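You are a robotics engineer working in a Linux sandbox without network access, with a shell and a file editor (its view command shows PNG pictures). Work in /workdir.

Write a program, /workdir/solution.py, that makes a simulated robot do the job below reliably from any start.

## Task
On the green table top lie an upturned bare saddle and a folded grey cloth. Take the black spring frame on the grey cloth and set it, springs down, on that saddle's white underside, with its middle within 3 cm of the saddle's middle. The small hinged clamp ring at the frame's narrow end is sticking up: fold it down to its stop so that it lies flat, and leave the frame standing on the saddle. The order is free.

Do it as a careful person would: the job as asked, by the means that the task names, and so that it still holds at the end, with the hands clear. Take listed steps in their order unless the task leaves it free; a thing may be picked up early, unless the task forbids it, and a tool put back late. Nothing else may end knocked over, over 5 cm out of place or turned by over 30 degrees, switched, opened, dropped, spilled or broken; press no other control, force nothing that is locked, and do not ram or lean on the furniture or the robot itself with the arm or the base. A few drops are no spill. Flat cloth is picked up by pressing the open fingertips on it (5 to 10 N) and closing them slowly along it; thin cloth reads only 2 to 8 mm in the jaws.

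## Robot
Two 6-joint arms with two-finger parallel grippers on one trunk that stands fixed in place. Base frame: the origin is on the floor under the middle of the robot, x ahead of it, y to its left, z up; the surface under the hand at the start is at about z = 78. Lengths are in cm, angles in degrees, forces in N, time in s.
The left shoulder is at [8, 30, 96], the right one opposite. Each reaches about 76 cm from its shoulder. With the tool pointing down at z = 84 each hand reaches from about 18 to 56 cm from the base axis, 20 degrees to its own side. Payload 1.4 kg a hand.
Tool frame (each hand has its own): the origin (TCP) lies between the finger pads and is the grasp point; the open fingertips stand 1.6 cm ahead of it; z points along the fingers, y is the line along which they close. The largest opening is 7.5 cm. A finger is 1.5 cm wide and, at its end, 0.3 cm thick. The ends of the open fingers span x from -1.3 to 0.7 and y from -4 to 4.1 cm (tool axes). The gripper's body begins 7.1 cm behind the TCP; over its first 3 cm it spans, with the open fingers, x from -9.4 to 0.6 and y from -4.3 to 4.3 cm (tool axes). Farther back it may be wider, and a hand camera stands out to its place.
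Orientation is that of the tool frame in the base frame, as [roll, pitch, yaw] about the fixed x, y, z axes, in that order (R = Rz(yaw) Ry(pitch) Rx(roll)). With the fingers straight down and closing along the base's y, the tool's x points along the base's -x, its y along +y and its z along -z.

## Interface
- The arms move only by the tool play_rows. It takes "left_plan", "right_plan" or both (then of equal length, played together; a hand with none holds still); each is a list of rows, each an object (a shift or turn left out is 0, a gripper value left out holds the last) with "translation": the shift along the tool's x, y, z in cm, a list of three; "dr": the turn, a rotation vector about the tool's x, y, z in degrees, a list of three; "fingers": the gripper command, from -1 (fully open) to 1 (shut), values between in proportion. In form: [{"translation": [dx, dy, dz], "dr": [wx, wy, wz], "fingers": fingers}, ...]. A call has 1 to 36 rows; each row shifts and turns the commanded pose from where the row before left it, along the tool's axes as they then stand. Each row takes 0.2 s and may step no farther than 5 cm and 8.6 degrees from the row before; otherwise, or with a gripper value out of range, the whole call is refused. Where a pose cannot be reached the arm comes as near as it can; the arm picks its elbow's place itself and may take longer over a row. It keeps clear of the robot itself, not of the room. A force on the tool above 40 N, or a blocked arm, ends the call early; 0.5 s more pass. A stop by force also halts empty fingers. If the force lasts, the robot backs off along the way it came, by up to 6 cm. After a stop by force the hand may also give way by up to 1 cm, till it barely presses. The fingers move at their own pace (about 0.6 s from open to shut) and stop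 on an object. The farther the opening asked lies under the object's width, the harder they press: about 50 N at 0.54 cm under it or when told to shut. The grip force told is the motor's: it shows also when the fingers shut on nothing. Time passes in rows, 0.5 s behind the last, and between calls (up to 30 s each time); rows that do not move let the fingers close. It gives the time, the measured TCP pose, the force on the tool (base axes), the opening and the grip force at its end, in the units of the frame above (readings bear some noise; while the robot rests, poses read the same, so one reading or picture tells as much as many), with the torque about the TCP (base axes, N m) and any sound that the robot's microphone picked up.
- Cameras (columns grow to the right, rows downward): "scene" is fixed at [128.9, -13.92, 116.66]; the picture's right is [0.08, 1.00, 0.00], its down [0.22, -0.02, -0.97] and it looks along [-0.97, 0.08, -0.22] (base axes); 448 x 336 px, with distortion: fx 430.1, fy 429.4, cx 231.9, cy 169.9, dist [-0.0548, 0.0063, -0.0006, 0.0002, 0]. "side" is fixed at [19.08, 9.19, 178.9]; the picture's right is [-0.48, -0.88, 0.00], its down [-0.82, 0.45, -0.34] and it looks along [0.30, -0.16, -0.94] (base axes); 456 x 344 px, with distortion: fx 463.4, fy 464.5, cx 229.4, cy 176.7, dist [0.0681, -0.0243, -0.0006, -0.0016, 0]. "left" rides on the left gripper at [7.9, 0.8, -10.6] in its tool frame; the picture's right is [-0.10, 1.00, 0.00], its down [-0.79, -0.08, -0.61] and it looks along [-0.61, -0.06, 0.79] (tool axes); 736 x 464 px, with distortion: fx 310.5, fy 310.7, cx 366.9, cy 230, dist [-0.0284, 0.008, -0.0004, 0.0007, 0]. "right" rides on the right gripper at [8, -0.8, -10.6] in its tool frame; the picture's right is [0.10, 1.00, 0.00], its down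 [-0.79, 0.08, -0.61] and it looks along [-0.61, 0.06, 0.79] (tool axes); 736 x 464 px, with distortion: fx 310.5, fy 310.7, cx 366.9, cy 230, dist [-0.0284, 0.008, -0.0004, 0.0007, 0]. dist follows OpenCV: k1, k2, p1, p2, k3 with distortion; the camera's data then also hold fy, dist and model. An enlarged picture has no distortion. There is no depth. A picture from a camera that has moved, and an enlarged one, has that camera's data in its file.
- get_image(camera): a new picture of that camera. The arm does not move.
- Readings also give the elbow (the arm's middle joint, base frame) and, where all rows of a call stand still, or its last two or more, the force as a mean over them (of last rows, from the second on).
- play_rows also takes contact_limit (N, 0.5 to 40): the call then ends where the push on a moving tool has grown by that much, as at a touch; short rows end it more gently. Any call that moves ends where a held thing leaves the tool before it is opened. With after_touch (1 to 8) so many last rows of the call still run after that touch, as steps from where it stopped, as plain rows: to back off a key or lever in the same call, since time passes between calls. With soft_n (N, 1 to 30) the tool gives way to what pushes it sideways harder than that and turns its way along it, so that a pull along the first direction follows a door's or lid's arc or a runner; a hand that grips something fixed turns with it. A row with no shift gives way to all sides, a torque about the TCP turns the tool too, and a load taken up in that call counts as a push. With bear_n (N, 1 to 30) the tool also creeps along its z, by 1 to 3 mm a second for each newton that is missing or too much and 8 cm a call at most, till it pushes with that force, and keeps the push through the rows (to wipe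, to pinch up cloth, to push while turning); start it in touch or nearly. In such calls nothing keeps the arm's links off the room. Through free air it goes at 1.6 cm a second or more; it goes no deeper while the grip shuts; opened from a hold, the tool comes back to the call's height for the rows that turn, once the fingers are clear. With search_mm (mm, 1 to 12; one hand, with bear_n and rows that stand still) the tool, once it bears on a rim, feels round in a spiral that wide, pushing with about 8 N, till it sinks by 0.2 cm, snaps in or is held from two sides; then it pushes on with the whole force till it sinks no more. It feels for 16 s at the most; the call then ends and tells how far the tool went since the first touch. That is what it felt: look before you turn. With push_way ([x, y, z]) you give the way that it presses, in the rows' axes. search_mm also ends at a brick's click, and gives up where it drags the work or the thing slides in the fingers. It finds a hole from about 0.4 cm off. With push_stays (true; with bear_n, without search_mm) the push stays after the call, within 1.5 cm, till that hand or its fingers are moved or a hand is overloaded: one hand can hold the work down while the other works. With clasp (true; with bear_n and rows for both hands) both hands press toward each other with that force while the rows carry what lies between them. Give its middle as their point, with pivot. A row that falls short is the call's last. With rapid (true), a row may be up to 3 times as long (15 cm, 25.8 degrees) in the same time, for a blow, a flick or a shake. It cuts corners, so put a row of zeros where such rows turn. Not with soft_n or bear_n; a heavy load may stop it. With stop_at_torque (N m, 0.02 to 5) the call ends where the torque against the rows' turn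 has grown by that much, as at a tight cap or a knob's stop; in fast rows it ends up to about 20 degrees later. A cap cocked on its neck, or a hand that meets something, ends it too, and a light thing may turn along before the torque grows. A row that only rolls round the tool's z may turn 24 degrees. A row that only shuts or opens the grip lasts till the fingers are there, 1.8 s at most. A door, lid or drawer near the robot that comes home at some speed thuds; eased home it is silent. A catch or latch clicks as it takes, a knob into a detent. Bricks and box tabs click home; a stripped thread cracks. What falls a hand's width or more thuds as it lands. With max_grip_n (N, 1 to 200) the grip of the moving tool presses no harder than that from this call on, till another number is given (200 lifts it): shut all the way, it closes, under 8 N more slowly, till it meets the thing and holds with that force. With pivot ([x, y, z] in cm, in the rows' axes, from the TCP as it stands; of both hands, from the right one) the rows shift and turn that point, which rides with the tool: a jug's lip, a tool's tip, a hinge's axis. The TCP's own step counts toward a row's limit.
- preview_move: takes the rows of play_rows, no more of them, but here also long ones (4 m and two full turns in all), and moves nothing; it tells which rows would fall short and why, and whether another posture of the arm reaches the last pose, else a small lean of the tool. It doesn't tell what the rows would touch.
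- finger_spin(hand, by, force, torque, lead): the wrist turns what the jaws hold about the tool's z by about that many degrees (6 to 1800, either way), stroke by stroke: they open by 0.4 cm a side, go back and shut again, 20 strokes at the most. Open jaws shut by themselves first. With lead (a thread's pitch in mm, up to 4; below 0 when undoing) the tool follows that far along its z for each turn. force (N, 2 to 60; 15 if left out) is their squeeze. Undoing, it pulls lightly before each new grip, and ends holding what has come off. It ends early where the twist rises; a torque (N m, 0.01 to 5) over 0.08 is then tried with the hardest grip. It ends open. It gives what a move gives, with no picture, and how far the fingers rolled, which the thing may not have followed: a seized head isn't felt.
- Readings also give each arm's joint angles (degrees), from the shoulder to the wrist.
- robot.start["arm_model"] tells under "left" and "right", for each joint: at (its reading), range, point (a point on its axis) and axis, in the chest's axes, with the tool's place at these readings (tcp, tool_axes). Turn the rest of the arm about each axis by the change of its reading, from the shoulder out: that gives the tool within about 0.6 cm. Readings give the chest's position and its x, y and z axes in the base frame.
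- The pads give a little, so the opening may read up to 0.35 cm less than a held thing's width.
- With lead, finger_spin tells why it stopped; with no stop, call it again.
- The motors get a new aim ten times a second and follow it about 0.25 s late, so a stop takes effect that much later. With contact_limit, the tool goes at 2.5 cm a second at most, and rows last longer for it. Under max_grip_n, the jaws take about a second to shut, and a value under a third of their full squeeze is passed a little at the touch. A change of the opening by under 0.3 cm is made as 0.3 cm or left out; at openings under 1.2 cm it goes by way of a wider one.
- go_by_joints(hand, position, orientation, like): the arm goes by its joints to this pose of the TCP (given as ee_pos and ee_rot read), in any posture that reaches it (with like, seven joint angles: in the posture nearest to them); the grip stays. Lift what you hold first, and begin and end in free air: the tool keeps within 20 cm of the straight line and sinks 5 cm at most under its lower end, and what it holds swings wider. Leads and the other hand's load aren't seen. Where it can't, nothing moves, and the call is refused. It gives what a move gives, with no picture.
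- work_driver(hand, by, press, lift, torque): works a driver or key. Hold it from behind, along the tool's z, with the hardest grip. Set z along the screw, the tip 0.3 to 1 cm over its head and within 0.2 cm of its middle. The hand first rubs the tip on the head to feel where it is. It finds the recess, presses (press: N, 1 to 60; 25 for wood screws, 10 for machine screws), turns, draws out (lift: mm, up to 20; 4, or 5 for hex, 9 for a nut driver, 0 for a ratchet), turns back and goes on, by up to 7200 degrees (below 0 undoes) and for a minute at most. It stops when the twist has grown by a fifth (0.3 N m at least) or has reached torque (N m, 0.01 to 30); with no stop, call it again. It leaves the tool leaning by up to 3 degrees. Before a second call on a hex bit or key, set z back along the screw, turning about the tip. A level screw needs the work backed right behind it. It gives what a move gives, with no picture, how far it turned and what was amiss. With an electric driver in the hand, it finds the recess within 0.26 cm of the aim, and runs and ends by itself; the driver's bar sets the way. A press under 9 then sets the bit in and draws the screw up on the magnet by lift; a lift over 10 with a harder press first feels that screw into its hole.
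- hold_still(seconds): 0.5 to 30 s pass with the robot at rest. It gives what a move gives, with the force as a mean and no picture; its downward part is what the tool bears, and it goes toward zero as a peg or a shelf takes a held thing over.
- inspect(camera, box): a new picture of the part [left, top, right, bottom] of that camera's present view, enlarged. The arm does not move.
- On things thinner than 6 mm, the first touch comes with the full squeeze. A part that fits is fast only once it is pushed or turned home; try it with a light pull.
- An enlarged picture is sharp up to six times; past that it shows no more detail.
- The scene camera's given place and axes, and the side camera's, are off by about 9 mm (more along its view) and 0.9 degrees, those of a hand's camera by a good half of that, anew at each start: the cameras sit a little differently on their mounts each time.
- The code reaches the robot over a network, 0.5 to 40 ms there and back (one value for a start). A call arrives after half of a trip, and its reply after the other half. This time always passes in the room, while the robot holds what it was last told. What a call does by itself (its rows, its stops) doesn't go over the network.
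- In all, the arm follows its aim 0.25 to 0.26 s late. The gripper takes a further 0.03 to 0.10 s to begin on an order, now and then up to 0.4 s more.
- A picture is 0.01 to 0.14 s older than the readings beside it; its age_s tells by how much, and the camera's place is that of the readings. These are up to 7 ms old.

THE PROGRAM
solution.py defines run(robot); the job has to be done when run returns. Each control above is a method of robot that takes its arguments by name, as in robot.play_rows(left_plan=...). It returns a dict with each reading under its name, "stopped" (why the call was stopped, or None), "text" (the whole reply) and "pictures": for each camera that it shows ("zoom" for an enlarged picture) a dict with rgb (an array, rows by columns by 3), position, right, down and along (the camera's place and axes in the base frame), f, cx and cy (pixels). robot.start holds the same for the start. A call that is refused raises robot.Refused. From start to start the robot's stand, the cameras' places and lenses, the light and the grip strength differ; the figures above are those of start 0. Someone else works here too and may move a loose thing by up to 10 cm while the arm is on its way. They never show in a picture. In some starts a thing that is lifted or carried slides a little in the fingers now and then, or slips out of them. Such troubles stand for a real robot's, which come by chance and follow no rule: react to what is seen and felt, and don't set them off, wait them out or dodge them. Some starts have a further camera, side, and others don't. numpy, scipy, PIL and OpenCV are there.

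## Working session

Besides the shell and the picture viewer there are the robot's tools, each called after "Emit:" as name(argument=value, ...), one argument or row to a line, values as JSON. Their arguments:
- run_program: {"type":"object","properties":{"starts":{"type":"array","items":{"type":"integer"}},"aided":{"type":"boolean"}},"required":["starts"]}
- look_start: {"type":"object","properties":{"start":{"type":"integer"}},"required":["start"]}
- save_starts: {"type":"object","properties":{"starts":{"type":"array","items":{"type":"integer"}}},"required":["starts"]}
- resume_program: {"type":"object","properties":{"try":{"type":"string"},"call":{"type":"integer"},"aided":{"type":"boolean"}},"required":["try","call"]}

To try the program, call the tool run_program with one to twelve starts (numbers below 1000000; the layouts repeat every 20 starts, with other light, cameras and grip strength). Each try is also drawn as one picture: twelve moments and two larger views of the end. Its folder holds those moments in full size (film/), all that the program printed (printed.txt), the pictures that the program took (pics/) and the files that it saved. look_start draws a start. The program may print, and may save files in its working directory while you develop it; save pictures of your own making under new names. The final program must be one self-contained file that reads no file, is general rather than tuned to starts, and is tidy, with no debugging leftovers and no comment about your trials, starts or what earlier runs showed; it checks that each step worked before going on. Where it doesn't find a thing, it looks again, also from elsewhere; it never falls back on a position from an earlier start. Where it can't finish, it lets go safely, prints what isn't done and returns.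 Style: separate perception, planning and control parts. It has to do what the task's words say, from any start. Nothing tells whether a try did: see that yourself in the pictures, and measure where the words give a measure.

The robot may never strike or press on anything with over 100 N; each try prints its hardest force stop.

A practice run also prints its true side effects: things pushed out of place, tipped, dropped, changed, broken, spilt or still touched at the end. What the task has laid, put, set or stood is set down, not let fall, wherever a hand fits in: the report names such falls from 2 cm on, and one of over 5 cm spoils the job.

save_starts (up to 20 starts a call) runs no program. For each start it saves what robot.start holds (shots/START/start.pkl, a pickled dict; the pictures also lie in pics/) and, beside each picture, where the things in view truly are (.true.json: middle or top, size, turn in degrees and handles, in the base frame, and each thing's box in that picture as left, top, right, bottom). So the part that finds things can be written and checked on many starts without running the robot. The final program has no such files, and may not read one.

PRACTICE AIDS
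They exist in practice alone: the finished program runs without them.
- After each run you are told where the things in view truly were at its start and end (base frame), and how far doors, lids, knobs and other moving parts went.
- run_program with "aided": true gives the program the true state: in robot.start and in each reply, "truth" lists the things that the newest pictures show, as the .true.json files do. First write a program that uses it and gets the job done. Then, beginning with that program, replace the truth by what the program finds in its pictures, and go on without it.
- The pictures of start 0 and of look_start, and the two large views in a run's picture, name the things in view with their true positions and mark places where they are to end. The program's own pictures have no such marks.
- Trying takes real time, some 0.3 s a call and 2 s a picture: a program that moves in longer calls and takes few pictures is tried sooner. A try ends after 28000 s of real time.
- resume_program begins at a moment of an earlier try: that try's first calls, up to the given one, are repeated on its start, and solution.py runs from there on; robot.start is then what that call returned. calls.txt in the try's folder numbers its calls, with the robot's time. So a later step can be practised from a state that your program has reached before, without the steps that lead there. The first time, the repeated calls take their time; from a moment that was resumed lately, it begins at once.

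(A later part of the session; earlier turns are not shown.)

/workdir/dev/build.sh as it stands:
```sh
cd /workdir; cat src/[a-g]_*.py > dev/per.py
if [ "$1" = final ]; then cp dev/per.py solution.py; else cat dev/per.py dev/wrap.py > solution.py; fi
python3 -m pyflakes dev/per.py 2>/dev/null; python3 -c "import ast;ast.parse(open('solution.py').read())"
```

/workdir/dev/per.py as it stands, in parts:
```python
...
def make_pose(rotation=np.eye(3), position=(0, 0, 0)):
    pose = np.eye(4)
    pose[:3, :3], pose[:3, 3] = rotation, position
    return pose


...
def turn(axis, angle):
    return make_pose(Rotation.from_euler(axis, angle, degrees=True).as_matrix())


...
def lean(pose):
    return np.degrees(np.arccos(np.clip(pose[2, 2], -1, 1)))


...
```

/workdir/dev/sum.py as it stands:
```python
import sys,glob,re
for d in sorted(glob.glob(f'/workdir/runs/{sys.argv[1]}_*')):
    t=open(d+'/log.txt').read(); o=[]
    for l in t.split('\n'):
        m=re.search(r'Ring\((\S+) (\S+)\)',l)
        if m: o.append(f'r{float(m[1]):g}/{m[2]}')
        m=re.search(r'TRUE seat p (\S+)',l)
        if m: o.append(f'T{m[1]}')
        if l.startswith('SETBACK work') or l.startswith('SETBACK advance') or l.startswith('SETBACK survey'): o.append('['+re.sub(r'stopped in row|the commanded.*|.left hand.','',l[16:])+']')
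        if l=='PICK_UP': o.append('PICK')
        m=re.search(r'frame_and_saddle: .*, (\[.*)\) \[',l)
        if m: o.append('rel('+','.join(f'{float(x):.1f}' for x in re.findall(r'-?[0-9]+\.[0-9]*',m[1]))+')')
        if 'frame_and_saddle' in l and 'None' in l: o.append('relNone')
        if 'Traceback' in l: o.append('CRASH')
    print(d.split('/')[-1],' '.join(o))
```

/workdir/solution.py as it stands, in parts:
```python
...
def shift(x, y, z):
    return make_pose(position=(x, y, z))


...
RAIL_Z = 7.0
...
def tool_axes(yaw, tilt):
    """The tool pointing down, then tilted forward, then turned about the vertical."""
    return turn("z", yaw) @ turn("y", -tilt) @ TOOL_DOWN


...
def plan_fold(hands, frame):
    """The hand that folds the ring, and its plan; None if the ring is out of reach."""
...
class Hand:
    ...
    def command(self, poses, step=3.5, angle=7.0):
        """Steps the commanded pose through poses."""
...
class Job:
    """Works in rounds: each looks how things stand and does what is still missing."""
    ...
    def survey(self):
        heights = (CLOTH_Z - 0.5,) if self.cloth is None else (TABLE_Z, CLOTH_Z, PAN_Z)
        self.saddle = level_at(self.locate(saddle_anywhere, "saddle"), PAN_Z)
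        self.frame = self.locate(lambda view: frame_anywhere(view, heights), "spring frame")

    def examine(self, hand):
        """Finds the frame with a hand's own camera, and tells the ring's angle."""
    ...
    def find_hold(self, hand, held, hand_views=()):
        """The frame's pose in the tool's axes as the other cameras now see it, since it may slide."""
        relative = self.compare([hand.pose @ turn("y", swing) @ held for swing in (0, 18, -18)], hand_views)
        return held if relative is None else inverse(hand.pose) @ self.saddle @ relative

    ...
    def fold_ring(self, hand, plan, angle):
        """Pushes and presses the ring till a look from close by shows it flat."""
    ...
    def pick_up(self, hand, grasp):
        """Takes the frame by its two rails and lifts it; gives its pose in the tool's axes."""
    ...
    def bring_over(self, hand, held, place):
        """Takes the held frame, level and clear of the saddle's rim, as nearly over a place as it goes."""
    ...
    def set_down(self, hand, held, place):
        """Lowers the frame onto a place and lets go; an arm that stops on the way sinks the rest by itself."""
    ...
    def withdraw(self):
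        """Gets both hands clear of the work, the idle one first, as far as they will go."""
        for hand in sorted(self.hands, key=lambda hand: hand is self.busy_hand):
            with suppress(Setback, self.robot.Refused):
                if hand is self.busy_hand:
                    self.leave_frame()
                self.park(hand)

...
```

```bash
cd /workdir && python3 dev/sum.py 020; grep -h WRONG runs/020_*/log.txt; grep -v -e trail runs/020_start42/log.txt | cut -c1-190 | sed -n '20,175p'
```

```text
020_start42 T80.0 r81/3.4 r81/1.9 T19.6 r15/2.1 T0.0 r0/2.9 PICK r0/2.7 [ 9 : the held thing left the tool; ] r-3/0.9 PICK r-4.5/1.6 rel(-16.0,23.4,3.2,17.4,30.0) [the spring frame has left the fingers] r-4.5/2.3 PICK r-4.5/1.4 rel(-16.9,23.3,3.2,14.3,9.8) rel(-1.1,0.4,4.3,-28.9,2.9) r-3/2.5 rel(0.0,-0.3,0.3,-26.1,1.2)
020_start43 T80.0 r81/2.6 r81/1.5 T26.5 r27/2.1 T-0.0 r0/2.3 PICK r0/2.0 rel(-10.5,28.4,4.4,21.6,1.3) rel(1.6,-0.4,4.3,-28.2,2.2) rel(-0.2,0.2,3.2,-26.6,2.2) r-1.5/2.1 rel(-0.6,-0.1,0.2,-27.1,1.3)
020_start44 T80.0 r78/2.5 r78/1.0 T26.0 r27/2.5 T-0.0 r0/2.4 PICK r0/2.5 rel(-9.1,29.1,3.8,17.5,2.0) rel(-0.2,2.2,5.2,-26.9,3.4) rel(-0.1,0.1,5.3,-26.7,0.3) r-3/2.9 rel(0.2,-0.4,0.6,-29.3,2.7)
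020_start45 T80.0 r78/4.3 r81/3.0 T31.3 r24/1.8 T-0.0 r0/2.5 PICK r0/2.9 r0/2.4 PICK r0/2.8 rel(-8.4,30.2,1.9,58.8,3.1) rel(0.8,1.4,6.3,26.3,1.2) rel(-0.3,0.3,4.8,27.7,0.8) r-1.5/3.0 rel(0.2,0.3,0.1,26.2,1.0)
020_start60 T80.0 [the spring frame isn't where it was seen] r78/0.9 r81/2.4 T30.8 r33/0.6 T-0.0 r1.5/2.4 PICK r-1.5/2.1 rel(-9.0,28.5,4.2,19.2,2.4) rel(0.3,2.6,4.7,-24.9,0.6) rel(-0.2,-0.5,5.3,-26.5,0.7) r-3/2.5 rel(-0.2,-0.4,0.4,-29.0,1.1)
WRONG [54.89 22.06 79.88] hd 15.5 lean 1.0 [ 47.59 -21.55  85.8 ] hd -27.3 lean 0.0
WRONG [50.   22.01 79.31] hd 10.6 lean 0.8 [ 58.86 -16.38  85.8 ] hd -30.6 lean 0.0
WRONG [62.04 10.47 78.12] hd 19.3 lean 0.4 [ 48.65 -14.83  85.8 ] hd -21.5 lean 0.0
WRONG [56.91  3.34 79.61] hd 16.4 lean 0.2 [ 54.97 -28.09  85.8 ] hd -20.1 lean 0.0
WRONG [60.33 15.07 78.94] hd 1.9 lean 1.1 [ 49.91 -25.61  85.8 ] hd -37.3 lean 0.0
   #5 t=7.1 r 3 rows -> [39.62, -30.01, 95.29] w=7.5   
   #6 t=8.4 r 3 rows -> [34.9, -37.93, 97.81] w=7.5   
   #7 t=9.6 l 3 rows -> [39.71, 30.11, 95.54] w=7.5   
   #8 t=11.3 l 6 rows -> [45.25, 19.67, 96.77] w=7.5   
   #9 get_image left
  frame_around: Fit(0.25 seen 0.97 [58.81 14.82 81.39] hd 20.3 lean 1.4) [0.7s]
  frame_around: Fit(0.68 seen 1.00 [57.17 12.18 81.11] hd -3.4 lean 3.2) [1.2s]
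  ring_angle_in: Ring(81.0 3.4) [0.3s]
FOLD_RING
   #10 t=14.6 l 1 rows -> [45.25, 19.67, 96.76] w=0.0   
APPROACH
   #11 t=16.3 l 5 rows -> [53.78, 12.49, 92.64] w=0.0   
   #12 get_image left
  refind_frame: Fit(0.61 seen 0.99 [57.41 12.53 81.32] hd -3.2 lean 3.9) [0.7s]
  ring_angle_in: Ring(81.0 1.9) [0.4s]
   #13 t=18.2 l 1 rows -> [54.07, 12.55, 92.82] w=0.0   
   #14 t=21.9 l 16 rows -> [59.45, 11.86, 91.45] w=0.0   
   #15 t=23.7 l 6 rows -> [57.02, 12.26, 94.61] w=0.0   
APPROACH
   #16 t=24.6 l 2 rows -> [60.49, 11.68, 95.62] w=0.0   
   #17 get_image left TRUE seat p 19.6
  refind_frame: Fit(0.60 seen 0.97 [57.8  13.53 80.95] hd -2.9 lean 4.2) [0.3s]
  ring_angle_in: Ring(15.0 2.1) [0.4s]
   #18 t=26.2 l 2 rows -> [61.17, 12.44, 94.35] w=0.0   
   #19 t=27.0 l 1 rows -> [61.43, 12.63, 93.85] w=0.0   
   #20 t=29.5 l 10 rows -> [62.68, 12.58, 90.33] w=0.0   
   #21 t=31.2 l 6 rows -> [62.95, 12.57, 89.41] w=0.0   
   #22 t=33.1 l 7 rows -> [62.64, 12.58, 91.67] w=0.0   
APPROACH
   #23 t=33.9 l 1 rows -> [62.15, 12.64, 92.58] w=0.0   
   #24 get_image left TRUE spring ([56.5, 13.1, 84.3], -89.0, 0) TRUE seat p 0.0
  refind_frame: Fit(0.55 seen 0.96 [56.99 13.32 80.95] hd -2.3 lean 3.6) [0.6s]
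  ring_angle_in: Ring(0.0 2.9) [0.5s]
LEAVE_FRAME
   #25 t=36.8 l 6 rows -> [57.42, 12.84, 99.03] w=0.0   
   #26 t=37.9 l 1 rows -> [57.27, 12.95, 98.88] w=7.47   
  plan_carry: left tilt 58 place hd -54 [0.0s]
CARRY_TO_SADDLE
PICK_UP
EXAMINE
PARK
   #27 t=39.1 l 3 rows -> [47.26, 13.71, 98.02] w=7.47   
   #28 get_image left
  frame_around: Fit(0.71 seen 0.99 [57.19 12.16 81.31] hd -2.9 lean 3.2) [0.8s]
  ring_angle_in: Ring(0.0 2.7) [0.4s]
APPROACH
   #29 t=41.9 l 5 rows -> [48.3, 12.25, 93.65] w=7.47   
   #30 get_image left
  refind_frame: Fit(0.61 seen 0.98 [56.87 12.56 81.78] hd -1.6 lean 4.2) [0.4s]
   #31 t=43.5 l 3 rows -> [50.66, 12.44, 90.83] w=7.47   
   #32 t=45.0 l 5 rows -> [54.41, 12.2, 88.74] w=7.47   
   #33 t=46.5 l 1 rows -> [54.49, 12.27, 88.7] w=5.08   
   #34 t=48.8 l 9 rows -> [55.89, 11.63, 102.69] w=0.0 stopped in row 9 (left hand): the held thing left the tool; the commanded pose is now the measured one  
SETBACK pick_up stopped in row 9 (left hand): the held thing left the tool; the commanded pose is now the measured one
SETBACK carry_to_saddle stopped in row 9 (left hand): the held thing left the tool; the commanded pose is now the measured one
SETBACK advance stopped in row 9 (left hand): the held thing left the tool; the commanded pose is now the measured one
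WITHDRAW
PARK
LEAVE_FRAME
   #35 t=50.8 l 7 rows -> [51.16, 11.75, 109.56] w=0.0   
   #36 t=51.9 l 1 rows -> [50.96, 11.81, 109.46] w=7.46   
PARK
   #37 go_by_joints  TRUE spring ([51.4, 10.3, 83.4], -91.0, 10) TRUE folded ([57.3, 12.8, 79.0], -93.0, 0)
   #38 t=55.1 l 10 rows -> [35.23, 37.63, 98.27] w=7.46   
ADVANCE
LEAVE_FRAME
SURVEY
LOCATE
   #39 get_image scene
   #40 get_image side
  saddle_anywhere: Fit(0.74 seen 1.00 [ 55.71 -16.72  85.79] hd -24.5 lean 0.8) [0.8s]
  saddle_anywhere: Fit(0.94 seen 1.00 [ 55.11 -16.64  86.42] hd -19.6 lean 0.1) [0.8s]
LOCATE
   #41 get_image scene
   #42 get_image side
  frame_anywhere: Fit(0.92 seen 1.00 [51.41 10.34 78.85] hd -1.6 lean 8.9) [3.8s]
  frame_anywhere: Fit(0.85 seen 1.00 [51.14 11.3  78.3 ] hd -0.1 lean 7.4) [3.0s]
  plan_fold: (left, ) [0.0s]
EXAMINE
PARK
   #43 t=66.0 l 9 rows -> [40.57, 10.85, 96.08] w=7.46   
   #44 get_image left
  frame_around: Fit(0.63 seen 1.00 [52.75  8.96 80.44] hd -4.3 lean 12.9) [0.8s]
  ring_angle_in: Ring(-3.0 0.9) [0.2s]
  plan_carry: left tilt 58 place hd -47 [0.1s]
CARRY_TO_SADDLE
PICK_UP
EXAMINE
PARK
   #45 t=67.8 l 1 rows -> [41.91, 9.81, 97.86] w=7.46   
   #46 get_image left
  frame_around: Fit(0.68 seen 0.95 [52.92  8.99 80.43] hd -4.5 lean 13.2) [0.8s]
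  ring_angle_in: Ring(-4.5 1.6) [0.3s]
APPROACH
   #47 t=70.7 l 6 rows -> [42.14, 9.57, 91.81] w=7.46   
   #48 t=71.4 l 1 rows -> [42.02, 9.71, 91.26] w=7.46   
   #49 get_image left
  refind_frame: Fit(0.57 seen 0.99 [51.99  9.64 80.86] hd -2.6 lean 13.0) [0.5s]
   #50 t=72.9 l 2 rows -> [44.53, 9.51, 88.13] w=7.46   
   #51 t=74.2 l 4 rows -> [48.15, 9.68, 87.36] w=7.46   
   #52 t=75.6 l 1 rows -> [48.25, 9.73, 87.41] w=5.13   
   #53 t=78.0 l 9 rows -> [49.72, 9.67, 97.89] w=5.12   
LINE_UP
FIND_HOLD
COMPARE
   #54 inspect scene TRUE spring ([50.3, 10.1, 92.4], -91.0, 30)
   #55 inspect side
  saddle_around: Fit(0.74 seen 1.00 [ 55.57 -16.78  85.67] hd -18.3 lean 0.7) [0.4s]
  frame_around: Fit(0.20 seen 1.00 [47.51  8.46 88.15] hd 8.1 lean 3.5) [0.6s]
  frame_around: Fit(0.64 seen 1.00 [47.81 10.29 88.67] hd -1.3 lean 30.6) [0.6s]
  saddle_around: Fit(0.83 seen 1.00 [ 55.2 -16.7  86.3] hd -18.8 lean 0.5) [0.4s]
  frame_around: Fit(0.21 seen 1.00 [49.56 11.52 88.93] hd -14.5 lean 8.8) [0.6s]
  frame_around: Fit(0.54 seen 1.00 [47.46 11.34 87.15] hd -1.1 lean 29.8) [0.6s]
  frame_and_saddle: ([ 55.2 -16.7  85.8] hd -18.8 lean 0.0, [-15.99  23.4    3.16] hd 17.4 lean 30.0) [3.1s]
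BRING_OVER
   #56 t=83.7 l 16 rows -> [49.23, 9.39, 101.88] w=0.0 stopped in row 8 (left hand): the held thing left the tool; the commanded pose is now the measured one  
SETBACK bring_over the spring frame has left the fingers
SETBACK line_up the spring frame has left the fingers
SETBACK carry_to_saddle the spring frame has left the fingers
SETBACK advance the spring frame has left the fingers
WITHDRAW
PARK
LEAVE_FRAME
   #57 t=85.6 l 7 rows -> [44.35, 9.73, 108.38] w=0.0   
   #58 t=86.7 l 1 rows -> [44.3, 9.77, 108.48] w=7.5   
PARK
   #59 go_by_joints  TRUE spring ([48.2, 10.5, 83.4], -96.0, 10) TRUE folded ([57.5, 12.8, 79.0], -92.0, 0)
   #60 t=90.0 l 10 rows -> [34.99, 38.0, 98.05] w=7.5   
ADVANCE
LEAVE_FRAME
SURVEY
LOCATE
   #61 get_image scene
   #62 get_image side
  saddle_anywhere: Fit(0.74 seen 1.00 [ 55.7  -16.65  85.8 ] hd -21.0 lean 0.7) [0.9s]
  saddle_anywhere: Fit(0.94 seen 1.00 [ 55.11 -16.63  86.44] hd -19.9 lean 0.1) [0.9s]
LOCATE
   #63 get_image scene
   #64 get_image side
  frame_anywhere: Fit(0.90 seen 1.00 [48.38 10.6  79.09] hd -6.9 lean 9.2) [2.5s]
  frame_anywhere: Fit(0.87 seen 1.00 [47.84 11.74 77.84] hd -5.7 lean 6.7) [3.8s]
  plan_fold: (left, ) [0.0s]
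EXAMINE
PARK
   #65 t=100.4 l 8 rows -> [37.62, 12.37, 96.32] w=7.5   
   #66 get_image left
  frame_around: Fit(0.71 seen 1.00 [49.51  9.03 80.48] hd -10.0 lean 13.1) [0.4s]
  ring_angle_in: Ring(-4.5 2.3) [0.2s]
  plan_carry: left tilt 58 place hd -47 [0.1s]
CARRY_TO_SADDLE
PICK_UP
EXAMINE
PARK
   #67 t=101.9 l 1 rows -> [38.94, 11.21, 97.74] w=7.5   
   #68 get_image left
  frame_around: Fit(0.69 seen 0.97 [49.66  9.1  80.41] hd -10.0 lean 13.1) [0.4s]
```

```bash
cd /workdir && grep -v -e trail runs/020_start42/log.txt | cut -c1-190 | sed -n '176,250p'; python3 - <<'EOF'
import pickle,glob
for d in sorted(glob.glob('runs/0[12]*_start*'))[-30:]:
    try: L=pickle.load(open(d+'/log.pkl','rb'))
    except Exception as e: continue
    o=[]
    for i,(n,kw,r) in enumerate(L):
        for h in('left','right'):
            if n=='play_rows' and h+'_plan' in kw and (1<r[h+'_width']<7 or r['stopped']): o.append(f"{r[h+'_width']:.2f}/{r[h+'_gripper_force']:.0f}"+('!' if r['stopped'] else ''))
    print(d[5:],' '.join(o[:14]))
EOF
```

```text
  ring_angle_in: Ring(-4.5 1.4) [0.2s]
APPROACH
   #69 t=104.3 l 6 rows -> [39.02, 10.66, 91.54] w=7.5   
   #70 get_image left
  refind_frame: Fit(0.56 seen 0.98 [48.82  9.69 80.85] hd -8.1 lean 13.2) [0.5s]
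   #71 t=105.8 l 2 rows -> [41.21, 10.31, 88.41] w=7.5   
   #72 t=107.3 l 5 rows -> [45.23, 9.99, 87.02] w=7.5   
   #73 t=108.7 l 1 rows -> [45.23, 10.06, 87.06] w=5.08   
   #74 t=111.0 l 9 rows -> [46.81, 9.96, 97.47] w=5.08   
LINE_UP
FIND_HOLD
COMPARE
   #75 inspect scene TRUE spring ([48.3, 10.2, 92.9], -96.0, 11)
   #76 inspect side
  saddle_around: Fit(0.75 seen 1.00 [ 55.67 -16.78  85.68] hd -22.0 lean 0.8) [0.2s]
  frame_around: Fit(0.68 seen 1.00 [47.18 10.49 88.7 ] hd -6.3 lean 11.4) [0.4s]
  saddle_around: Fit(0.84 seen 1.00 [ 55.19 -16.7   86.08] hd -19.4 lean 0.5) [0.2s]
  frame_around: Fit(0.59 seen 1.00 [46.91 11.39 87.5 ] hd -6.6 lean 9.4) [0.2s]
  frame_and_saddle: ([ 55.19 -16.7   85.8 ] hd -19.4 lean 0.0, [-16.88  23.26   3.25] hd 14.3 lean 9.8) [1.1s]
BRING_OVER
   #77 t=114.9 l 11 rows -> [53.58, -15.57, 98.62] w=5.08   
   #78 t=116.0 l 3 rows -> [53.41, -16.23, 98.89] w=5.08   
WATCH_SADDLE
   #79 t=118.1 r 8 rows -> [39.24, -32.98, 109.18] w=7.5   
   #80 get_image right TRUE spring ([54.9, -16.8, 94.2], -137.0, 3)
  camera_mount: Fit(0.70 seen 0.26 [  7.76  -0.79 -10.17] hd 84.5 lean 37.7) [0.3s]
FIND_HOLD
COMPARE
   #81 inspect scene
   #82 inspect side
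  saddle_around: Fit(0.66 seen 1.00 [ 53.04 -20.54  83.53] hd -17.7 lean 1.8) [0.2s]
  frame_around: Fit(0.68 seen 1.00 [ 53.95 -17.25  89.41] hd -46.9 lean 3.2) [0.3s]
  saddle_around: Fit(0.66 seen 1.00 [ 55.27 -16.79  85.22] hd -17.9 lean 0.3) [0.2s]
  frame_around: Fit(0.64 seen 1.00 [ 54.2  -15.94  88.93] hd -47.0 lean 2.5) [0.3s]
  saddle_around: Fit(0.82 seen 1.00 [ 55.78 -17.53  86.28] hd -17.1 lean 0.5) [0.2s]
  frame_around: Fit(0.61 seen 1.00 [ 54.92 -16.32  90.06] hd -45.6 lean 2.6) [0.4s]
  frame_and_saddle: ([ 55.78 -17.53  85.8 ] hd -17.1 lean 0.0, [-1.14  0.44  4.33] hd -28.9 lean 2.9) [1.8s]
SET_DOWN
   #83 t=121.7 l 5 rows -> [53.55, -17.2, 96.27] w=5.08   
   #84 t=123.1 l 4 rows -> [53.65, -17.0, 94.91] w=5.08   
LEAVE_FRAME
   #85 t=125.0 l 7 rows -> [53.68, -17.0, 94.65] w=5.08   
   #86 t=125.7 l 1 rows -> [53.73, -17.02, 94.6] w=5.08   
   #87 t=126.6 l 1 rows -> [53.72, -16.98, 94.45] w=7.48   
   #88 t=128.6 l 7 rows -> [50.34, -13.62, 101.0] w=7.48   
ADVANCE
LEAVE_FRAME
  plan_fold: (right, ) [0.0s]
EXAMINE
PARK
   #89 t=132.3 l 16 rows -> [34.83, 37.65, 97.98] w=7.48   
   #90 t=134.8 r 10 rows -> [46.09, -13.58, 102.46] w=7.5   
   #91 get_image right TRUE spring ([55.4, -17.7, 90.1], -136.0, 0)
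  frame_around: Fit(0.68 seen 0.94 [ 55.38 -17.3   85.84] hd -44.9 lean 0.6) [0.4s]
  ring_angle_in: Ring(-3.0 2.5) [0.2s]
CHECK_SEAT
PARK
WATCH_SADDLE
   #92 t=138.0 r 10 rows -> [39.8, -33.96, 109.37] w=7.5   
   #93 get_image right
COMPARE
   #94 inspect scene
   #95 inspect side
  saddle_around: Fit(0.65 seen 1.00 [ 53.26 -20.31  83.65] hd -19.4 lean 1.7) [0.3s]
  frame_around: Fit(0.68 seen 1.00 [ 54.62 -18.16  85.23] hd -45.4 lean 0.6) [0.5s]
  saddle_around: Fit(0.79 seen 1.00 [ 55.22 -16.68  86.18] hd -18.9 lean 0.4) [0.3s]
  frame_around: Fit(0.87 seen 1.00 [ 54.85 -16.89  84.91] hd -45.3 lean 0.5) [0.3s]
  saddle_around: Fit(0.64 seen 1.00 [ 54.42 -18.08  86.91] hd -19.3 lean 2.1) [0.2s]
  frame_around: Fit(0.76 seen 1.00 [ 55.82 -17.24  85.87] hd -45.1 lean 1.3) [0.4s]
  frame_and_saddle: ([ 55.22 -16.68  85.8 ] hd -18.9 lean 0.0, [ 0.   -0.32  0.29] hd -26.1 lean 1.2) [2.0s]
WITHDRAW
PARK
PARK
   #96 t=142.1 r 8 rows -> [34.72, -37.8, 98.04] w=7.5   
014_start16 5.11/51 5.11/51 5.11/50 5.11/50 5.11/50 5.11/50 5.11/50 5.11/50 5.11/50
014_start18 5.10/55 5.10/55 5.10/54 5.10/54 5.10/55 5.10/55 5.10/54 5.10/54 5.10/54
014_start19 5.13/55 5.13/56 5.09/56 5.09/56 5.09/56 5.09/55 5.09/55! 5.09/55 5.05/56 5.05/56 5.05/56 5.05/56 5.05/56 5.05/56
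014_start25 5.11/50 5.11/50 5.11/50 5.11/50 5.11/50 5.11/50 5.11/50 5.11/50 5.11/50 5.11/50
014_start26 5.12/56 5.12/57 5.10/56 5.10/56 5.10/56 5.10/55 5.10/56 5.10/56 5.10/55 5.09/56 5.09/56 5.09/56 5.09/57 5.09/56
014_start27 5.13/57 5.13/57 5.13/57 5.13/57 5.13/57 5.13/57 5.13/57 5.13/57 5.13/57
016_start19 5.09/56 5.09/55 5.09/55 5.09/55 5.09/55 5.09/56! 5.09/55 5.09/55
016_start26 5.09/56 0.00/31! 5.12/55 5.12/56 5.12/56 5.10/55 5.10/55 5.09/54 5.09/55 5.09/54 5.09/54 5.09/54
016_start28 5.09/57 0.00/28! 5.09/56 5.09/56 5.09/56 5.09/56 5.09/56 5.09/56 5.09/56 5.09/56
016_start29 5.08/59 5.08/59 5.08/58 5.08/59 5.08/58 5.08/58 5.08/58 5.08/58
016_start30 5.12/50 5.12/50 5.12/50 5.12/50 5.12/50 5.12/50 5.12/50 5.12/50 5.12/50
016_start31 5.10/58 5.10/58 5.10/57 5.10/58 5.10/58 5.10/58 5.10/58 5.10/58
016_start32 5.10/55 5.10/55 5.10/54 5.10/54 5.10/54 5.10/54 5.10/54 5.10/55
016_start33 5.10/52 0.00/28! 5.10/52 5.10/52 5.10/52 5.10/52 5.10/52 5.10/52 5.10/52 5.10/52
016_start34 5.12/54 5.12/53 5.12/53 5.12/53 5.12/53 5.12/53 5.12/53
016_start35 5.08/55 5.08/55 5.08/55 5.08/55 5.08/54 5.08/55 5.08/55 5.08/55 5.08/55
019_start36 5.10/51 5.10/51 5.10/52 5.10/51 5.10/51 5.10/51 5.10/51 5.10/51
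019_start37 5.07/49 5.07/49 5.07/50 5.07/50! 5.07/49 5.07/50! 5.07/50 5.07/50 5.07/49 5.07/50
019_start38 5.08/55 5.08/55 5.08/56 5.08/55 5.08/55 5.08/55 5.08/55 5.08/55 5.08/55
019_start39 5.12/56 5.12/56 5.12/56 5.12/56 5.12/56 5.12/56 5.12/56 5.12/56 5.12/56
019_start40 5.11/50 5.11/50 5.11/50 5.11/50 5.11/50 5.11/50 5.11/50 5.11/49 5.11/50
019_start41 5.09/57 0.00/34! 5.09/58 5.09/58 5.09/57 5.09/57 5.09/57 5.09/56 5.09/56 5.09/57
020_start42 5.08/50 0.00/38! 5.13/50 5.12/50 0.00/26! 5.08/50 5.08/49 5.08/50 5.08/50 5.08/49 5.08/50 5.08/50 5.08/50
020_start43 5.10/57 5.10/56 5.10/57 5.10/58 5.10/57 5.10/57 5.10/57 5.10/57
020_start44 5.11/58 5.11/58 5.11/58 5.11/58 5.11/58 5.11/58 5.11/57 5.11/58 5.11/57
020_start45 5.11/50 5.11/50 5.11/50 5.11/50 5.11/50 5.11/50 5.11/50 5.11/50 5.11/50 5.11/50 5.11/50 5.11/49 5.11/50 5.11/50
020_start60 5.10/50 5.10/50 5.10/50 5.10/49 5.10/50 5.10/50 5.10/49 5.08/50
```

View /workdir/runs/020_start42/film.png

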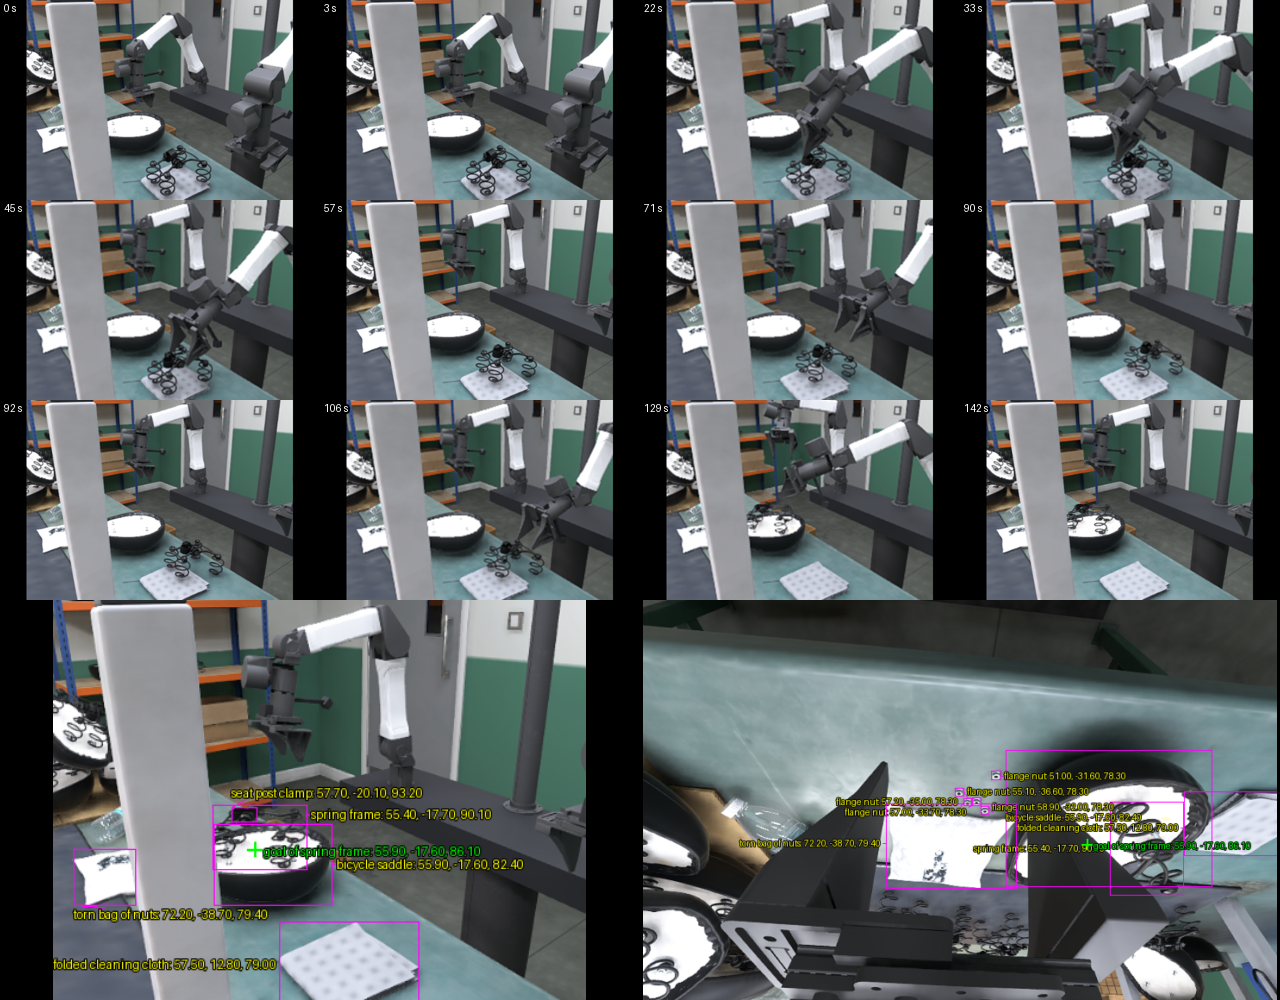

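```bash
cd /workdir && cat > dev/t30.py <<'EOF'
import pickle,glob,sys,re
sys.path.insert(0,'dev')
from per import *
np.set_printoptions(precision=1,suppress=True,linewidth=200)
def P(r,h): return make_pose(Rotation.from_euler('xyz',r[h+'_ee_rot'],degrees=True).as_matrix(),r[h+'_ee_pos'])
def T(r):
    th=r.get('truth'); 
    if th is None: return None
    th=th['things'] if isinstance(th,dict) else th
    for t in th:
        if t['name']=='spring frame' and t['centre'][0]<78 and abs(t['centre'][1])<45: return t
for d in sorted(glob.glob('runs/01[4-9]_start*')+glob.glob('runs/02*_start*')):
    try: L=pickle.load(open(d+'/log.pkl','rb'))
    except Exception: continue
    last=None
    for i,(n,kw,r) in enumerate(L):
        if n!='play_rows':
            t=T(r); last=t or last
            continue
        h='left' if 'left_plan' in kw else 'right'
        rows=kw[h+'_plan']
        if len(rows)==1 and rows[0].get('fingers')==1 and r[h+'_width']>1:
            a=P(r,h); r2=L[i+1][2]; b=P(r2,h)
            nt=next((T(x[2]) for x in L[i+2:i+6] if x[0]!='play_rows' and T(x[2])),None)
            c0=np.array(last['centre']); 
            yaw=turn('z',last['yaw']+90)[:3,:3]
            print(d[5:],h[0],'tcp-c',yaw.T@(a[:3,3]-c0),'tilt0',last.get('tilt'),'tool tilt %.1f -> %.1f'%(180-lean(a),180-lean(b)),'w %.2f %.2f'%(r[h+'_width'],r2[h+'_width']),'true tilt',nt and nt.get('tilt'),'SLIP' if r2['stopped'] else '',len(L[i+1][1][h+'_plan']))
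EOF
python3 dev/t30.py
```

```text
014_start10 l tcp-c [-1.8  0.1  2.1] tilt0 0 tool tilt 57.3 -> 62.4 w 5.11 0.00 true tilt 10 SLIP 12
014_start10 l tcp-c [-2.1  0.1  1.4] tilt0 10 tool tilt 67.3 -> 67.2 w 5.11 0.00 true tilt 10 SLIP 14
014_start10 l tcp-c [-1.9  0.   1.5] tilt0 10 tool tilt 67.3 -> 57.9 w 5.11 5.11 true tilt 5  14
014_start14 l tcp-c [-1.   0.2  1.4] tilt0 0 tool tilt 65.9 -> 71.1 w 5.09 0.00 true tilt 0 SLIP 13
014_start14 l tcp-c [-1.   0.2  1.4] tilt0 0 tool tilt 65.9 -> 65.0 w 5.07 5.07 true tilt 2  12
014_start16 l tcp-c [-1.6  0.1  1.8] tilt0 0 tool tilt 61.1 -> 59.8 w 5.11 5.11 true tilt 2  12
014_start18 l tcp-c [-2.   0.3  2.5] tilt0 0 tool tilt 58.6 -> 58.0 w 5.10 5.10 true tilt 1  12
014_start19 l tcp-c [-2.8 -1.5  4.8] tilt0 0 tool tilt 66.8 -> 65.6 w 5.13 5.13 true tilt 2  12
014_start19 l tcp-c [-2.2 -2.2  5.8] tilt0 0 tool tilt 68.5 -> 68.0 w 5.05 5.05 true tilt 1  9
014_start25 l tcp-c [-1.3  0.6  1.4] tilt0 0 tool tilt 66.3 -> 65.1 w 5.11 5.11 true tilt 2  12
014_start26 l tcp-c [-2.1 -0.1  2.6] tilt0 0 tool tilt 58.1 -> 57.7 w 5.12 5.12 true tilt 1  11
014_start26 l tcp-c [-1.9  0.2  3.2] tilt0 0 tool tilt 58.6 -> 58.4 w 5.09 5.09 true tilt 1  9
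014_start26 l tcp-c [-1.8  0.   3.1] tilt0 0 tool tilt 63.1 -> 62.1 w 5.09 5.09 true tilt 1  9
014_start27 l tcp-c [-1.9  0.1  1.9] tilt0 0 tool tilt 56.7 -> 55.7 w 5.13 5.13 true tilt 1  13
016_start19 l tcp-c [-2.6 -1.4  4.8] tilt0 0 tool tilt 67.1 -> 66.2 w 5.09 5.09 true tilt 5  10
016_start26 l tcp-c [-1.9 -0.1  2.7] tilt0 0 tool tilt 58.3 -> 63.6 w 5.09 0.00 true tilt 10 SLIP 9
016_start26 r tcp-c [-1.2 -1.1  1. ] tilt0 10 tool tilt 63.5 -> 62.9 w 5.12 5.12 true tilt 9  9
016_start28 l tcp-c [-1.8 -0.3  3.5] tilt0 0 tool tilt 64.3 -> 69.9 w 5.09 0.00 true tilt 0 SLIP 10
016_start28 l tcp-c [-2.  -0.4  3.4] tilt0 0 tool tilt 64.3 -> 63.9 w 5.09 5.09 true tilt 1  9
016_start29 l tcp-c [-1.9  0.3  2.7] tilt0 0 tool tilt 57.6 -> 57.4 w 5.08 5.08 true tilt 1  10
016_start30 l tcp-c [-1.9  0.2  2. ] tilt0 0 tool tilt 57.0 -> 55.8 w 5.12 5.12 true tilt 2  9
016_start31 l tcp-c [-1.5  0.1  2. ] tilt0 0 tool tilt 66.4 -> 65.2 w 5.10 5.10 true tilt 2  9
016_start32 l tcp-c [-1.7 -0.   1.9] tilt0 0 tool tilt 56.2 -> 55.7 w 5.10 5.10 true tilt 1  9
016_start33 l tcp-c [-2.   0.2  2.6] tilt0 0 tool tilt 62.5 -> 68.0 w 5.10 0.00 true tilt 10 SLIP 9
016_start33 l tcp-c [-2.3  0.2  2. ] tilt0 10 tool tilt 67.5 -> 57.7 w 5.10 5.10 true tilt 3  10
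016_start34 l tcp-c [-1.4  0.3  1.6] tilt0 0 tool tilt 61.4 -> 60.4 w 5.12 5.12 true tilt 2  9
016_start35 l tcp-c [-1.9 -0.6  4.2] tilt0 0 tool tilt 61.1 -> 60.2 w 5.08 5.08 true tilt 1  9
019_start36 l tcp-c [-1.2 -0.1  1.7] tilt0 0 tool tilt 67.1 -> 65.8 w 5.10 5.10 true tilt 2  9
019_start37 l tcp-c [-1.5 -0.9  3.7] tilt0 0 tool tilt 65.7 -> 64.4 w 5.07 5.07 true tilt 2  9
019_start38 l tcp-c [-1.3  0.1  2.5] tilt0 0 tool tilt 63.6 -> 62.6 w 5.08 5.08 true tilt 2  9
019_start39 l tcp-c [-2.6 -1.3  5. ] tilt0 0 tool tilt 62.5 -> 61.8 w 5.12 5.12 true tilt 1  9
019_start40 l tcp-c [-2.3 -0.4  3.1] tilt0 0 tool tilt 58.9 -> 58.5 w 5.11 5.11 true tilt 1  9
019_start41 l tcp-c [-1.8 -0.2  3.7] tilt0 0 tool tilt 60.4 -> 66.1 w 5.09 0.00 true tilt 0 SLIP 9
019_start41 l tcp-c [-2.  -0.4  3.3] tilt0 0 tool tilt 59.6 -> 59.2 w 5.09 5.09 true tilt 1  9
020_start42 l tcp-c [-2.  -0.8  4.4] tilt0 0 tool tilt 61.8 -> 67.7 w 5.08 0.00 true tilt 10 SLIP 9
020_start42 l tcp-c [-3.1 -0.6  4. ] tilt0 10 tool tilt 70.8 -> 57.6 w 5.13 5.12 true tilt 30  9
020_start42 l tcp-c [-2.9 -0.7  3.7] tilt0 10 tool tilt 71.0 -> 57.5 w 5.08 5.08 true tilt 11  9
020_start43 l tcp-c [-2.1 -0.4  2.9] tilt0 0 tool tilt 63.9 -> 63.4 w 5.10 5.10 true tilt 1  9
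020_start44 l tcp-c [-1.7  0.7  1.2] tilt0 0 tool tilt 55.9 -> 54.8 w 5.11 5.11 true tilt 1  9
020_start45 l tcp-c [-1.5  0.9  1.4] tilt0 0 tool tilt 56.2 -> 55.7 w 5.11 5.11 true tilt None  10
020_start45 r tcp-c [-1.8  0.9  4. ] tilt0 0 tool tilt 65.4 -> 63.0 w 5.11 5.11 true tilt 3  9
020_start60 l tcp-c [-2.  -0.4  3.2] tilt0 0 tool tilt 59.7 -> 59.2 w 5.10 5.10 true tilt 1  9
```

```bash
cd /workdir && grep -n -B3 -A3 CARRY_TO runs/019_start40/log.txt | head -20; cat > dev/v_grasp.py <<'EOF'

def _truth(robot):
    r=robot.get_image(camera='scene'); th=r['truth']; th=th['things'] if isinstance(th,dict) else th
    return [t for t in th if t['name']=='spring frame' and t['centre'][0]<78 and abs(t['centre'][1])<45][0]
def _run(robot):
    job=Job(robot); hand=job.hands[0]; hand.aim_is_known=False; job.hands[1].aim_is_known=False
    job.withdraw(); job.survey()
    for x,z,tilt,N in VARIANTS:
        try:
            grasp=shift(x,0,RAIL_Z+z)@tool_axes(0,tilt)
            hand.readings=robot.play_rows(left_plan=[{}],max_grip_n=N)
            held=job.pick_up(hand,grasp)
            w=hand.opening; f=hand.readings['left_gripper_force']; t1=_truth(robot).get('tilt')
            hand.command([shift(0,0,-2)@hand.aim,hand.aim]*2,2)
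            t2=_truth(robot).get('tilt')
            print(x,z,tilt,N,'-> w',w,'F',f,'tilt',t1,t2)
            if t2>4: job.bring_over(hand,job.find_hold(hand,held),job.cloth); held=job.find_hold(hand,held)
            job.set_down(hand,held,job.cloth)
        except Setback as e:
            print(x,z,tilt,N,'FAIL',e, hand.opening); job.withdraw(); job.survey()
            if lean(job.frame)>5: print('leaning'); return
EOF
sh dev/build.sh && cat dev/v_grasp.py >> solution.py && echo 'VARIANTS=[(x,0,58,25) for x in (-2.2,-1.7,-1.2,-0.7,-0.2,-2.7)]' >> solution.py
```

```text
68-        trail [-0.29 -0.01  0.22  0.14  0.1   0.25]
69-   #26 t=36.2 l 1 rows -> [52.58, 13.0, 98.54] w=7.45   
70-  plan_carry: left tilt 58 place hd -46 [0.3s]
71:CARRY_TO_SADDLE
72-PICK_UP
73-EXAMINE
74-PARK
```

Emit:
resume_program(
  try="019_start40",
  call=26,
  aided=true,
)

```text
start 40: the program crashed; ended at 36 s after 0 calls; force stops 0; side effects: none; picture: runs/021_start40/film.png
truly, at the start (base frame, cm): spring frame middle [51.9, 13.0, 84.3], turned -90.0 degrees; bicycle saddle middle [50.9, -17.6, 82.4], turned -111.0 degrees; seat post clamp middle [53.6, 13.0, 89.3], turned to 80.0 degrees (shut 0.0, open 100.0); flange nut middle [46.0, -31.6, 78.3], turned -50.0 degrees; flange nut middle [50.1, -36.6, 78.3], turned -21.0 degrees; flange nut middle [52.0, -33.7, 78.3], turned -67.0 degrees; flange nut middle [52.2, -35.0, 78.3], turned -44.0 degrees; flange nut middle [53.9, -32.0, 78.3], turned -90.0 degrees; folded cleaning cloth middle [52.0, 13.0, 79.0], turned -90.0 degrees; torn bag of nuts middle [67.2, -38.7, 79.4]; water bottle middle [62.9, -65.0, 81.0], turned -53.0 degrees
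truly, at the end (base frame, cm): spring frame middle [51.6, 13.0, 84.3], turned -90.0 degrees; bicycle saddle middle [50.9, -17.6, 82.4], turned -111.0 degrees; seat post clamp middle [54.9, 13.1, 87.4], turned to -0.0 degrees (shut 0.0, open 100.0); folded cleaning cloth middle [52.0, 13.0, 79.0], turned -90.0 degrees; flange nut middle [46.0, -31.6, 78.3], turned -50.0 degrees; flange nut middle [50.1, -36.6, 78.3], turned -21.0 degrees; flange nut middle [52.2, -35.0, 78.3], turned -44.0 degrees; flange nut middle [52.0, -33.7, 78.3], turned -67.0 degrees; flange nut middle [53.9, -32.0, 78.3], turned -90.0 degrees; torn bag of nuts middle [67.2, -38.7, 79.4]; bottle cap middle [54.3, -71.6, 81.0], turned -53.0 degrees; water bottle middle [62.9, -65.0, 81.0], turned -53.0 degrees; spring frame middle [94.8, 11.7, 83.1], turned -82.0 degrees
truly, parts that move: seat post clamp turns from 0 (shut) to 100 (open) degrees: 80 at the start, -0 to 80 on the way, -0 at the end; seat post clamp turns from 0 (shut) to 100 (open) degrees: 22.6 at the start, -0 to 22.6 on the way, -0 at the end; seat post clamp turns from 0 (shut) to 100 (open) degrees: -0 at the start, -0 to -0 on the way, -0 at the end; seat post clamp turns from 0 (shut) to 100 (open) degrees: -0 at the start, -0 to -0 on the way, -0 at the end; seat post clamp turns from 0 (shut) to 100 (open) degrees: -0 at the start, -0 to -0 on the way, -0 at the end
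Traceback (most recent call last):
  File "solution.py", line 1305, in run
    try: _run(w)
         ~~~~^^^
  File "solution.py", line 1313, in _run
    job=Job(robot); hand=job.hands[0]; hand.aim_is_known=False; job.hands[1].aim_is_known=False
  File "solution.py", line 980, in __init__
    self.hands = [Hand(robot, name) for name in HANDS]
                  ~~~~^^^^^^^^^^^^^
  File "solution.py", line 849, in __init__
    self.given_mount = inverse(self.pose) @ View(robot.start["pictures"][name]).pose
                                                 ~~~~~~~~~~~~~~~~~~~~~~~^^^^^^
KeyError: 'left'
```

```bash
cd /workdir && python3 - <<'EOF'
s=open('dev/v_grasp.py').read()
s=s.replace("""job=Job(robot); hand=job.hands[0]; hand.aim_is_known=False; job.hands[1].aim_is_known=False
    job.withdraw(); job.survey()
""","""job=Job(robot); hand=job.hands[0]
    job.survey(); folding=plan_fold(job.hands,job.frame); job.examine(folding[0]); job.fold_ring(*folding,80)
""")
open('dev/v_grasp.py','w').write(s)
EOF
sh dev/build.sh && cat dev/v_grasp.py >> solution.py && echo 'VARIANTS=[(x,0,58,25) for x in (-2.2,-1.7,-1.2,-0.7,-0.2,-2.7)]' >> solution.py
```

```text
(no output)
```

Emit:
run_program(
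  starts=[40,43],
  aided=true,
)

```text
start 40: the program ran to its end; ended at 189 s after 144 calls; force stops 0; side effects: none; picture: runs/022_start40/film.png
truly, at the start (base frame, cm): spring frame middle [51.9, 13.0, 84.3], turned -90.0 degrees; bicycle saddle middle [50.9, -17.6, 82.4], turned -111.0 degrees; seat post clamp middle [53.6, 13.0, 89.3], turned to 80.0 degrees (shut 0.0, open 100.0); flange nut middle [46.0, -31.6, 78.3], turned -50.0 degrees; flange nut middle [50.1, -36.6, 78.3], turned -21.0 degrees; flange nut middle [52.0, -33.7, 78.3], turned -67.0 degrees; flange nut middle [52.2, -35.0, 78.3], turned -44.0 degrees; flange nut middle [53.9, -32.0, 78.3], turned -90.0 degrees; folded cleaning cloth middle [52.0, 13.0, 79.0], turned -90.0 degrees; torn bag of nuts middle [67.2, -38.7, 79.4]; water bottle middle [62.9, -65.0, 81.0], turned -53.0 degrees
truly, at the end (base frame, cm): spring frame middle [50.0, 14.9, 84.2], turned -93.0 degrees; bicycle saddle middle [50.9, -17.6, 82.4], turned -111.0 degrees; seat post clamp middle [53.1, 14.9, 87.5], turned to -0.0 degrees (shut 0.0, open 100.0); folded cleaning cloth middle [52.5, 12.7, 79.0], turned -89.0 degrees; flange nut middle [46.0, -31.6, 78.3], turned -50.0 degrees; flange nut middle [50.1, -36.6, 78.3], turned -21.0 degrees; flange nut middle [52.2, -35.0, 78.3], turned -44.0 degrees; flange nut middle [52.0, -33.7, 78.3], turned -67.0 degrees; flange nut middle [53.9, -32.0, 78.3], turned -90.0 degrees; torn bag of nuts middle [67.2, -38.7, 79.4]; bottle cap middle [54.3, -71.6, 81.0], turned -53.0 degrees; water bottle middle [62.9, -65.0, 81.0], turned -53.0 degrees
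truly, parts that move: seat post clamp turns from 0 (shut) to 100 (open) degrees: 80 at the start, -0 to 80 on the way, -0 at the end; seat post clamp turns from 0 (shut) to 100 (open) degrees: 28.9 at the start, 16.5 to 28.9 on the way, 16.5 at the end; seat post clamp turns from 0 (shut) to 100 (open) degrees: -0 at the start, -0 to -0 on the way, -0 at the end; seat post clamp turns from 0 (shut) to 100 (open) degrees: -0 at the start, -0 to -0 on the way, -0 at the end; seat post clamp turns from 0 (shut) to 100 (open) degrees: -0 at the start, -0 to -0 on the way, -0 at the end; seat post clamp turns from 0 (shut) to 100 (open) degrees: -0 at the start, -0 to -0 on the way, -0 at the end
-2.2 0 58 25 -> w 5.11 F 24.2 tilt 1 2
-1.7 0 58 25 FAIL stopped in row 8 (left hand): the held thing left the tool; the commanded pose is now the measured one 1.33
-1.2 0 58 25 -> w 5.98 F 24.5 tilt 3 3
-0.7 0 58 25 -> w 5.98 F 24.1 tilt 1 1
-0.2 0 58 25 FAIL the fingers missed the rails 7.49
-2.7 0 58 25 -> w 5.15 F 23.4 tilt 6 14

start 43: the program ran to its end; ended at 186 s after 146 calls; force stops 0; side effects: spring frame was let fall 4 cm into its place; picture: runs/022_start43/film.png
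truly, at the start (base frame, cm): spring frame middle [51.9, 13.0, 84.3], turned -90.0 degrees; bicycle saddle middle [50.9, -17.6, 82.4], turned -111.0 degrees; seat post clamp middle [53.6, 13.0, 89.3], turned to 80.0 degrees (shut 0.0, open 100.0); flange nut middle [46.0, -31.6, 78.3], turned -50.0 degrees; flange nut middle [50.1, -36.6, 78.3], turned -21.0 degrees; flange nut middle [52.0, -33.7, 78.3], turned -67.0 degrees; flange nut middle [52.2, -35.0, 78.3], turned -44.0 degrees; flange nut middle [53.9, -32.0, 78.3], turned -90.0 degrees; folded cleaning cloth middle [52.0, 13.0, 79.0], turned -90.0 degrees; torn bag of nuts middle [67.2, -38.7, 79.4]; water bottle middle [62.9, -65.0, 81.0], turned -53.0 degrees
truly, at the end (base frame, cm): spring frame middle [45.8, 11.8, 83.4], turned -67.0 degrees; bicycle saddle middle [50.9, -17.6, 82.4], turned -111.0 degrees; seat post clamp middle [48.3, 12.8, 87.0], turned to -0.0 degrees (shut 0.0, open 100.0); flange nut middle [46.0, -31.6, 78.3], turned -50.0 degrees; flange nut middle [50.1, -36.6, 78.3], turned -21.0 degrees; flange nut middle [52.2, -35.0, 78.3], turned -44.0 degrees; flange nut middle [52.0, -33.7, 78.3], turned -67.0 degrees; flange nut middle [53.9, -32.0, 78.3], turned -90.0 degrees; folded cleaning cloth middle [52.4, 13.3, 79.0], turned -86.0 degrees; torn bag of nuts middle [67.2, -38.7, 79.4]; bottle cap middle [54.3, -71.6, 81.0], turned -53.0 degrees; water bottle middle [62.9, -65.0, 81.0], turned -53.0 degrees
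truly, parts that move: seat post clamp turns from 0 (shut) to 100 (open) degrees: 80 at the start, -0 to 80 on the way, -0 at the end; seat post clamp turns from 0 (shut) to 100 (open) degrees: 30.5 at the start, -0 to 30.5 on the way, -0 at the end; seat post clamp turns from 0 (shut) to 100 (open) degrees: -0 at the start, -0 to -0 on the way, -0 at the end; seat post clamp turns from 0 (shut) to 100 (open) degrees: -0 at the start, -0 to -0 on the way, -0 at the end; seat post clamp turns from 0 (shut) to 100 (open) degrees: -0 at the start, -0 to -0 on the way, -0 at the end
-2.2 0 58 25 -> w 5.1 F 23.3 tilt 16 16
-1.7 0 58 25 -> w 5.98 F 22.5 tilt 1 2
-1.2 0 58 25 -> w 5.98 F 22.7 tilt 1 1
-0.7 0 58 25 -> w 5.98 F 22.5 tilt 1 1
-0.2 0 58 25 -> w 5.98 F 23.3 tilt 1 1
-2.7 0 58 25 FAIL stopped in row 8 (left hand): the held thing left the tool; the commanded pose is now the measured one 2.41
leaning
```

```bash
cd /workdir && cat > dev/t31.py <<'EOF'
import pickle,cv2,numpy as np
L=pickle.load(open('runs/022_start43/log.pkl','rb'))
ims=[(i,r['pictures']['left']['rgb']) for i,(n,kw,r) in enumerate(L) if n=='get_image' and kw['camera']=='left']
print([i for i,_ in ims])
g=lambda a:(255*(a/255.)**0.5).astype(np.uint8)
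out=[cv2.resize(g(np.asarray(im))[40:340,170:570],None,fx=2,fy=2,interpolation=cv2.INTER_CUBIC) for i,im in (ims[3],ims[5])]
cv2.imwrite('v.png',np.hstack(out)[...,::-1])
EOF
python3 dev/t31.py
```

```text
[9, 13, 18, 25, 30, 32, 53, 55, 73, 75, 91, 93, 108, 111, 127, 129]
```

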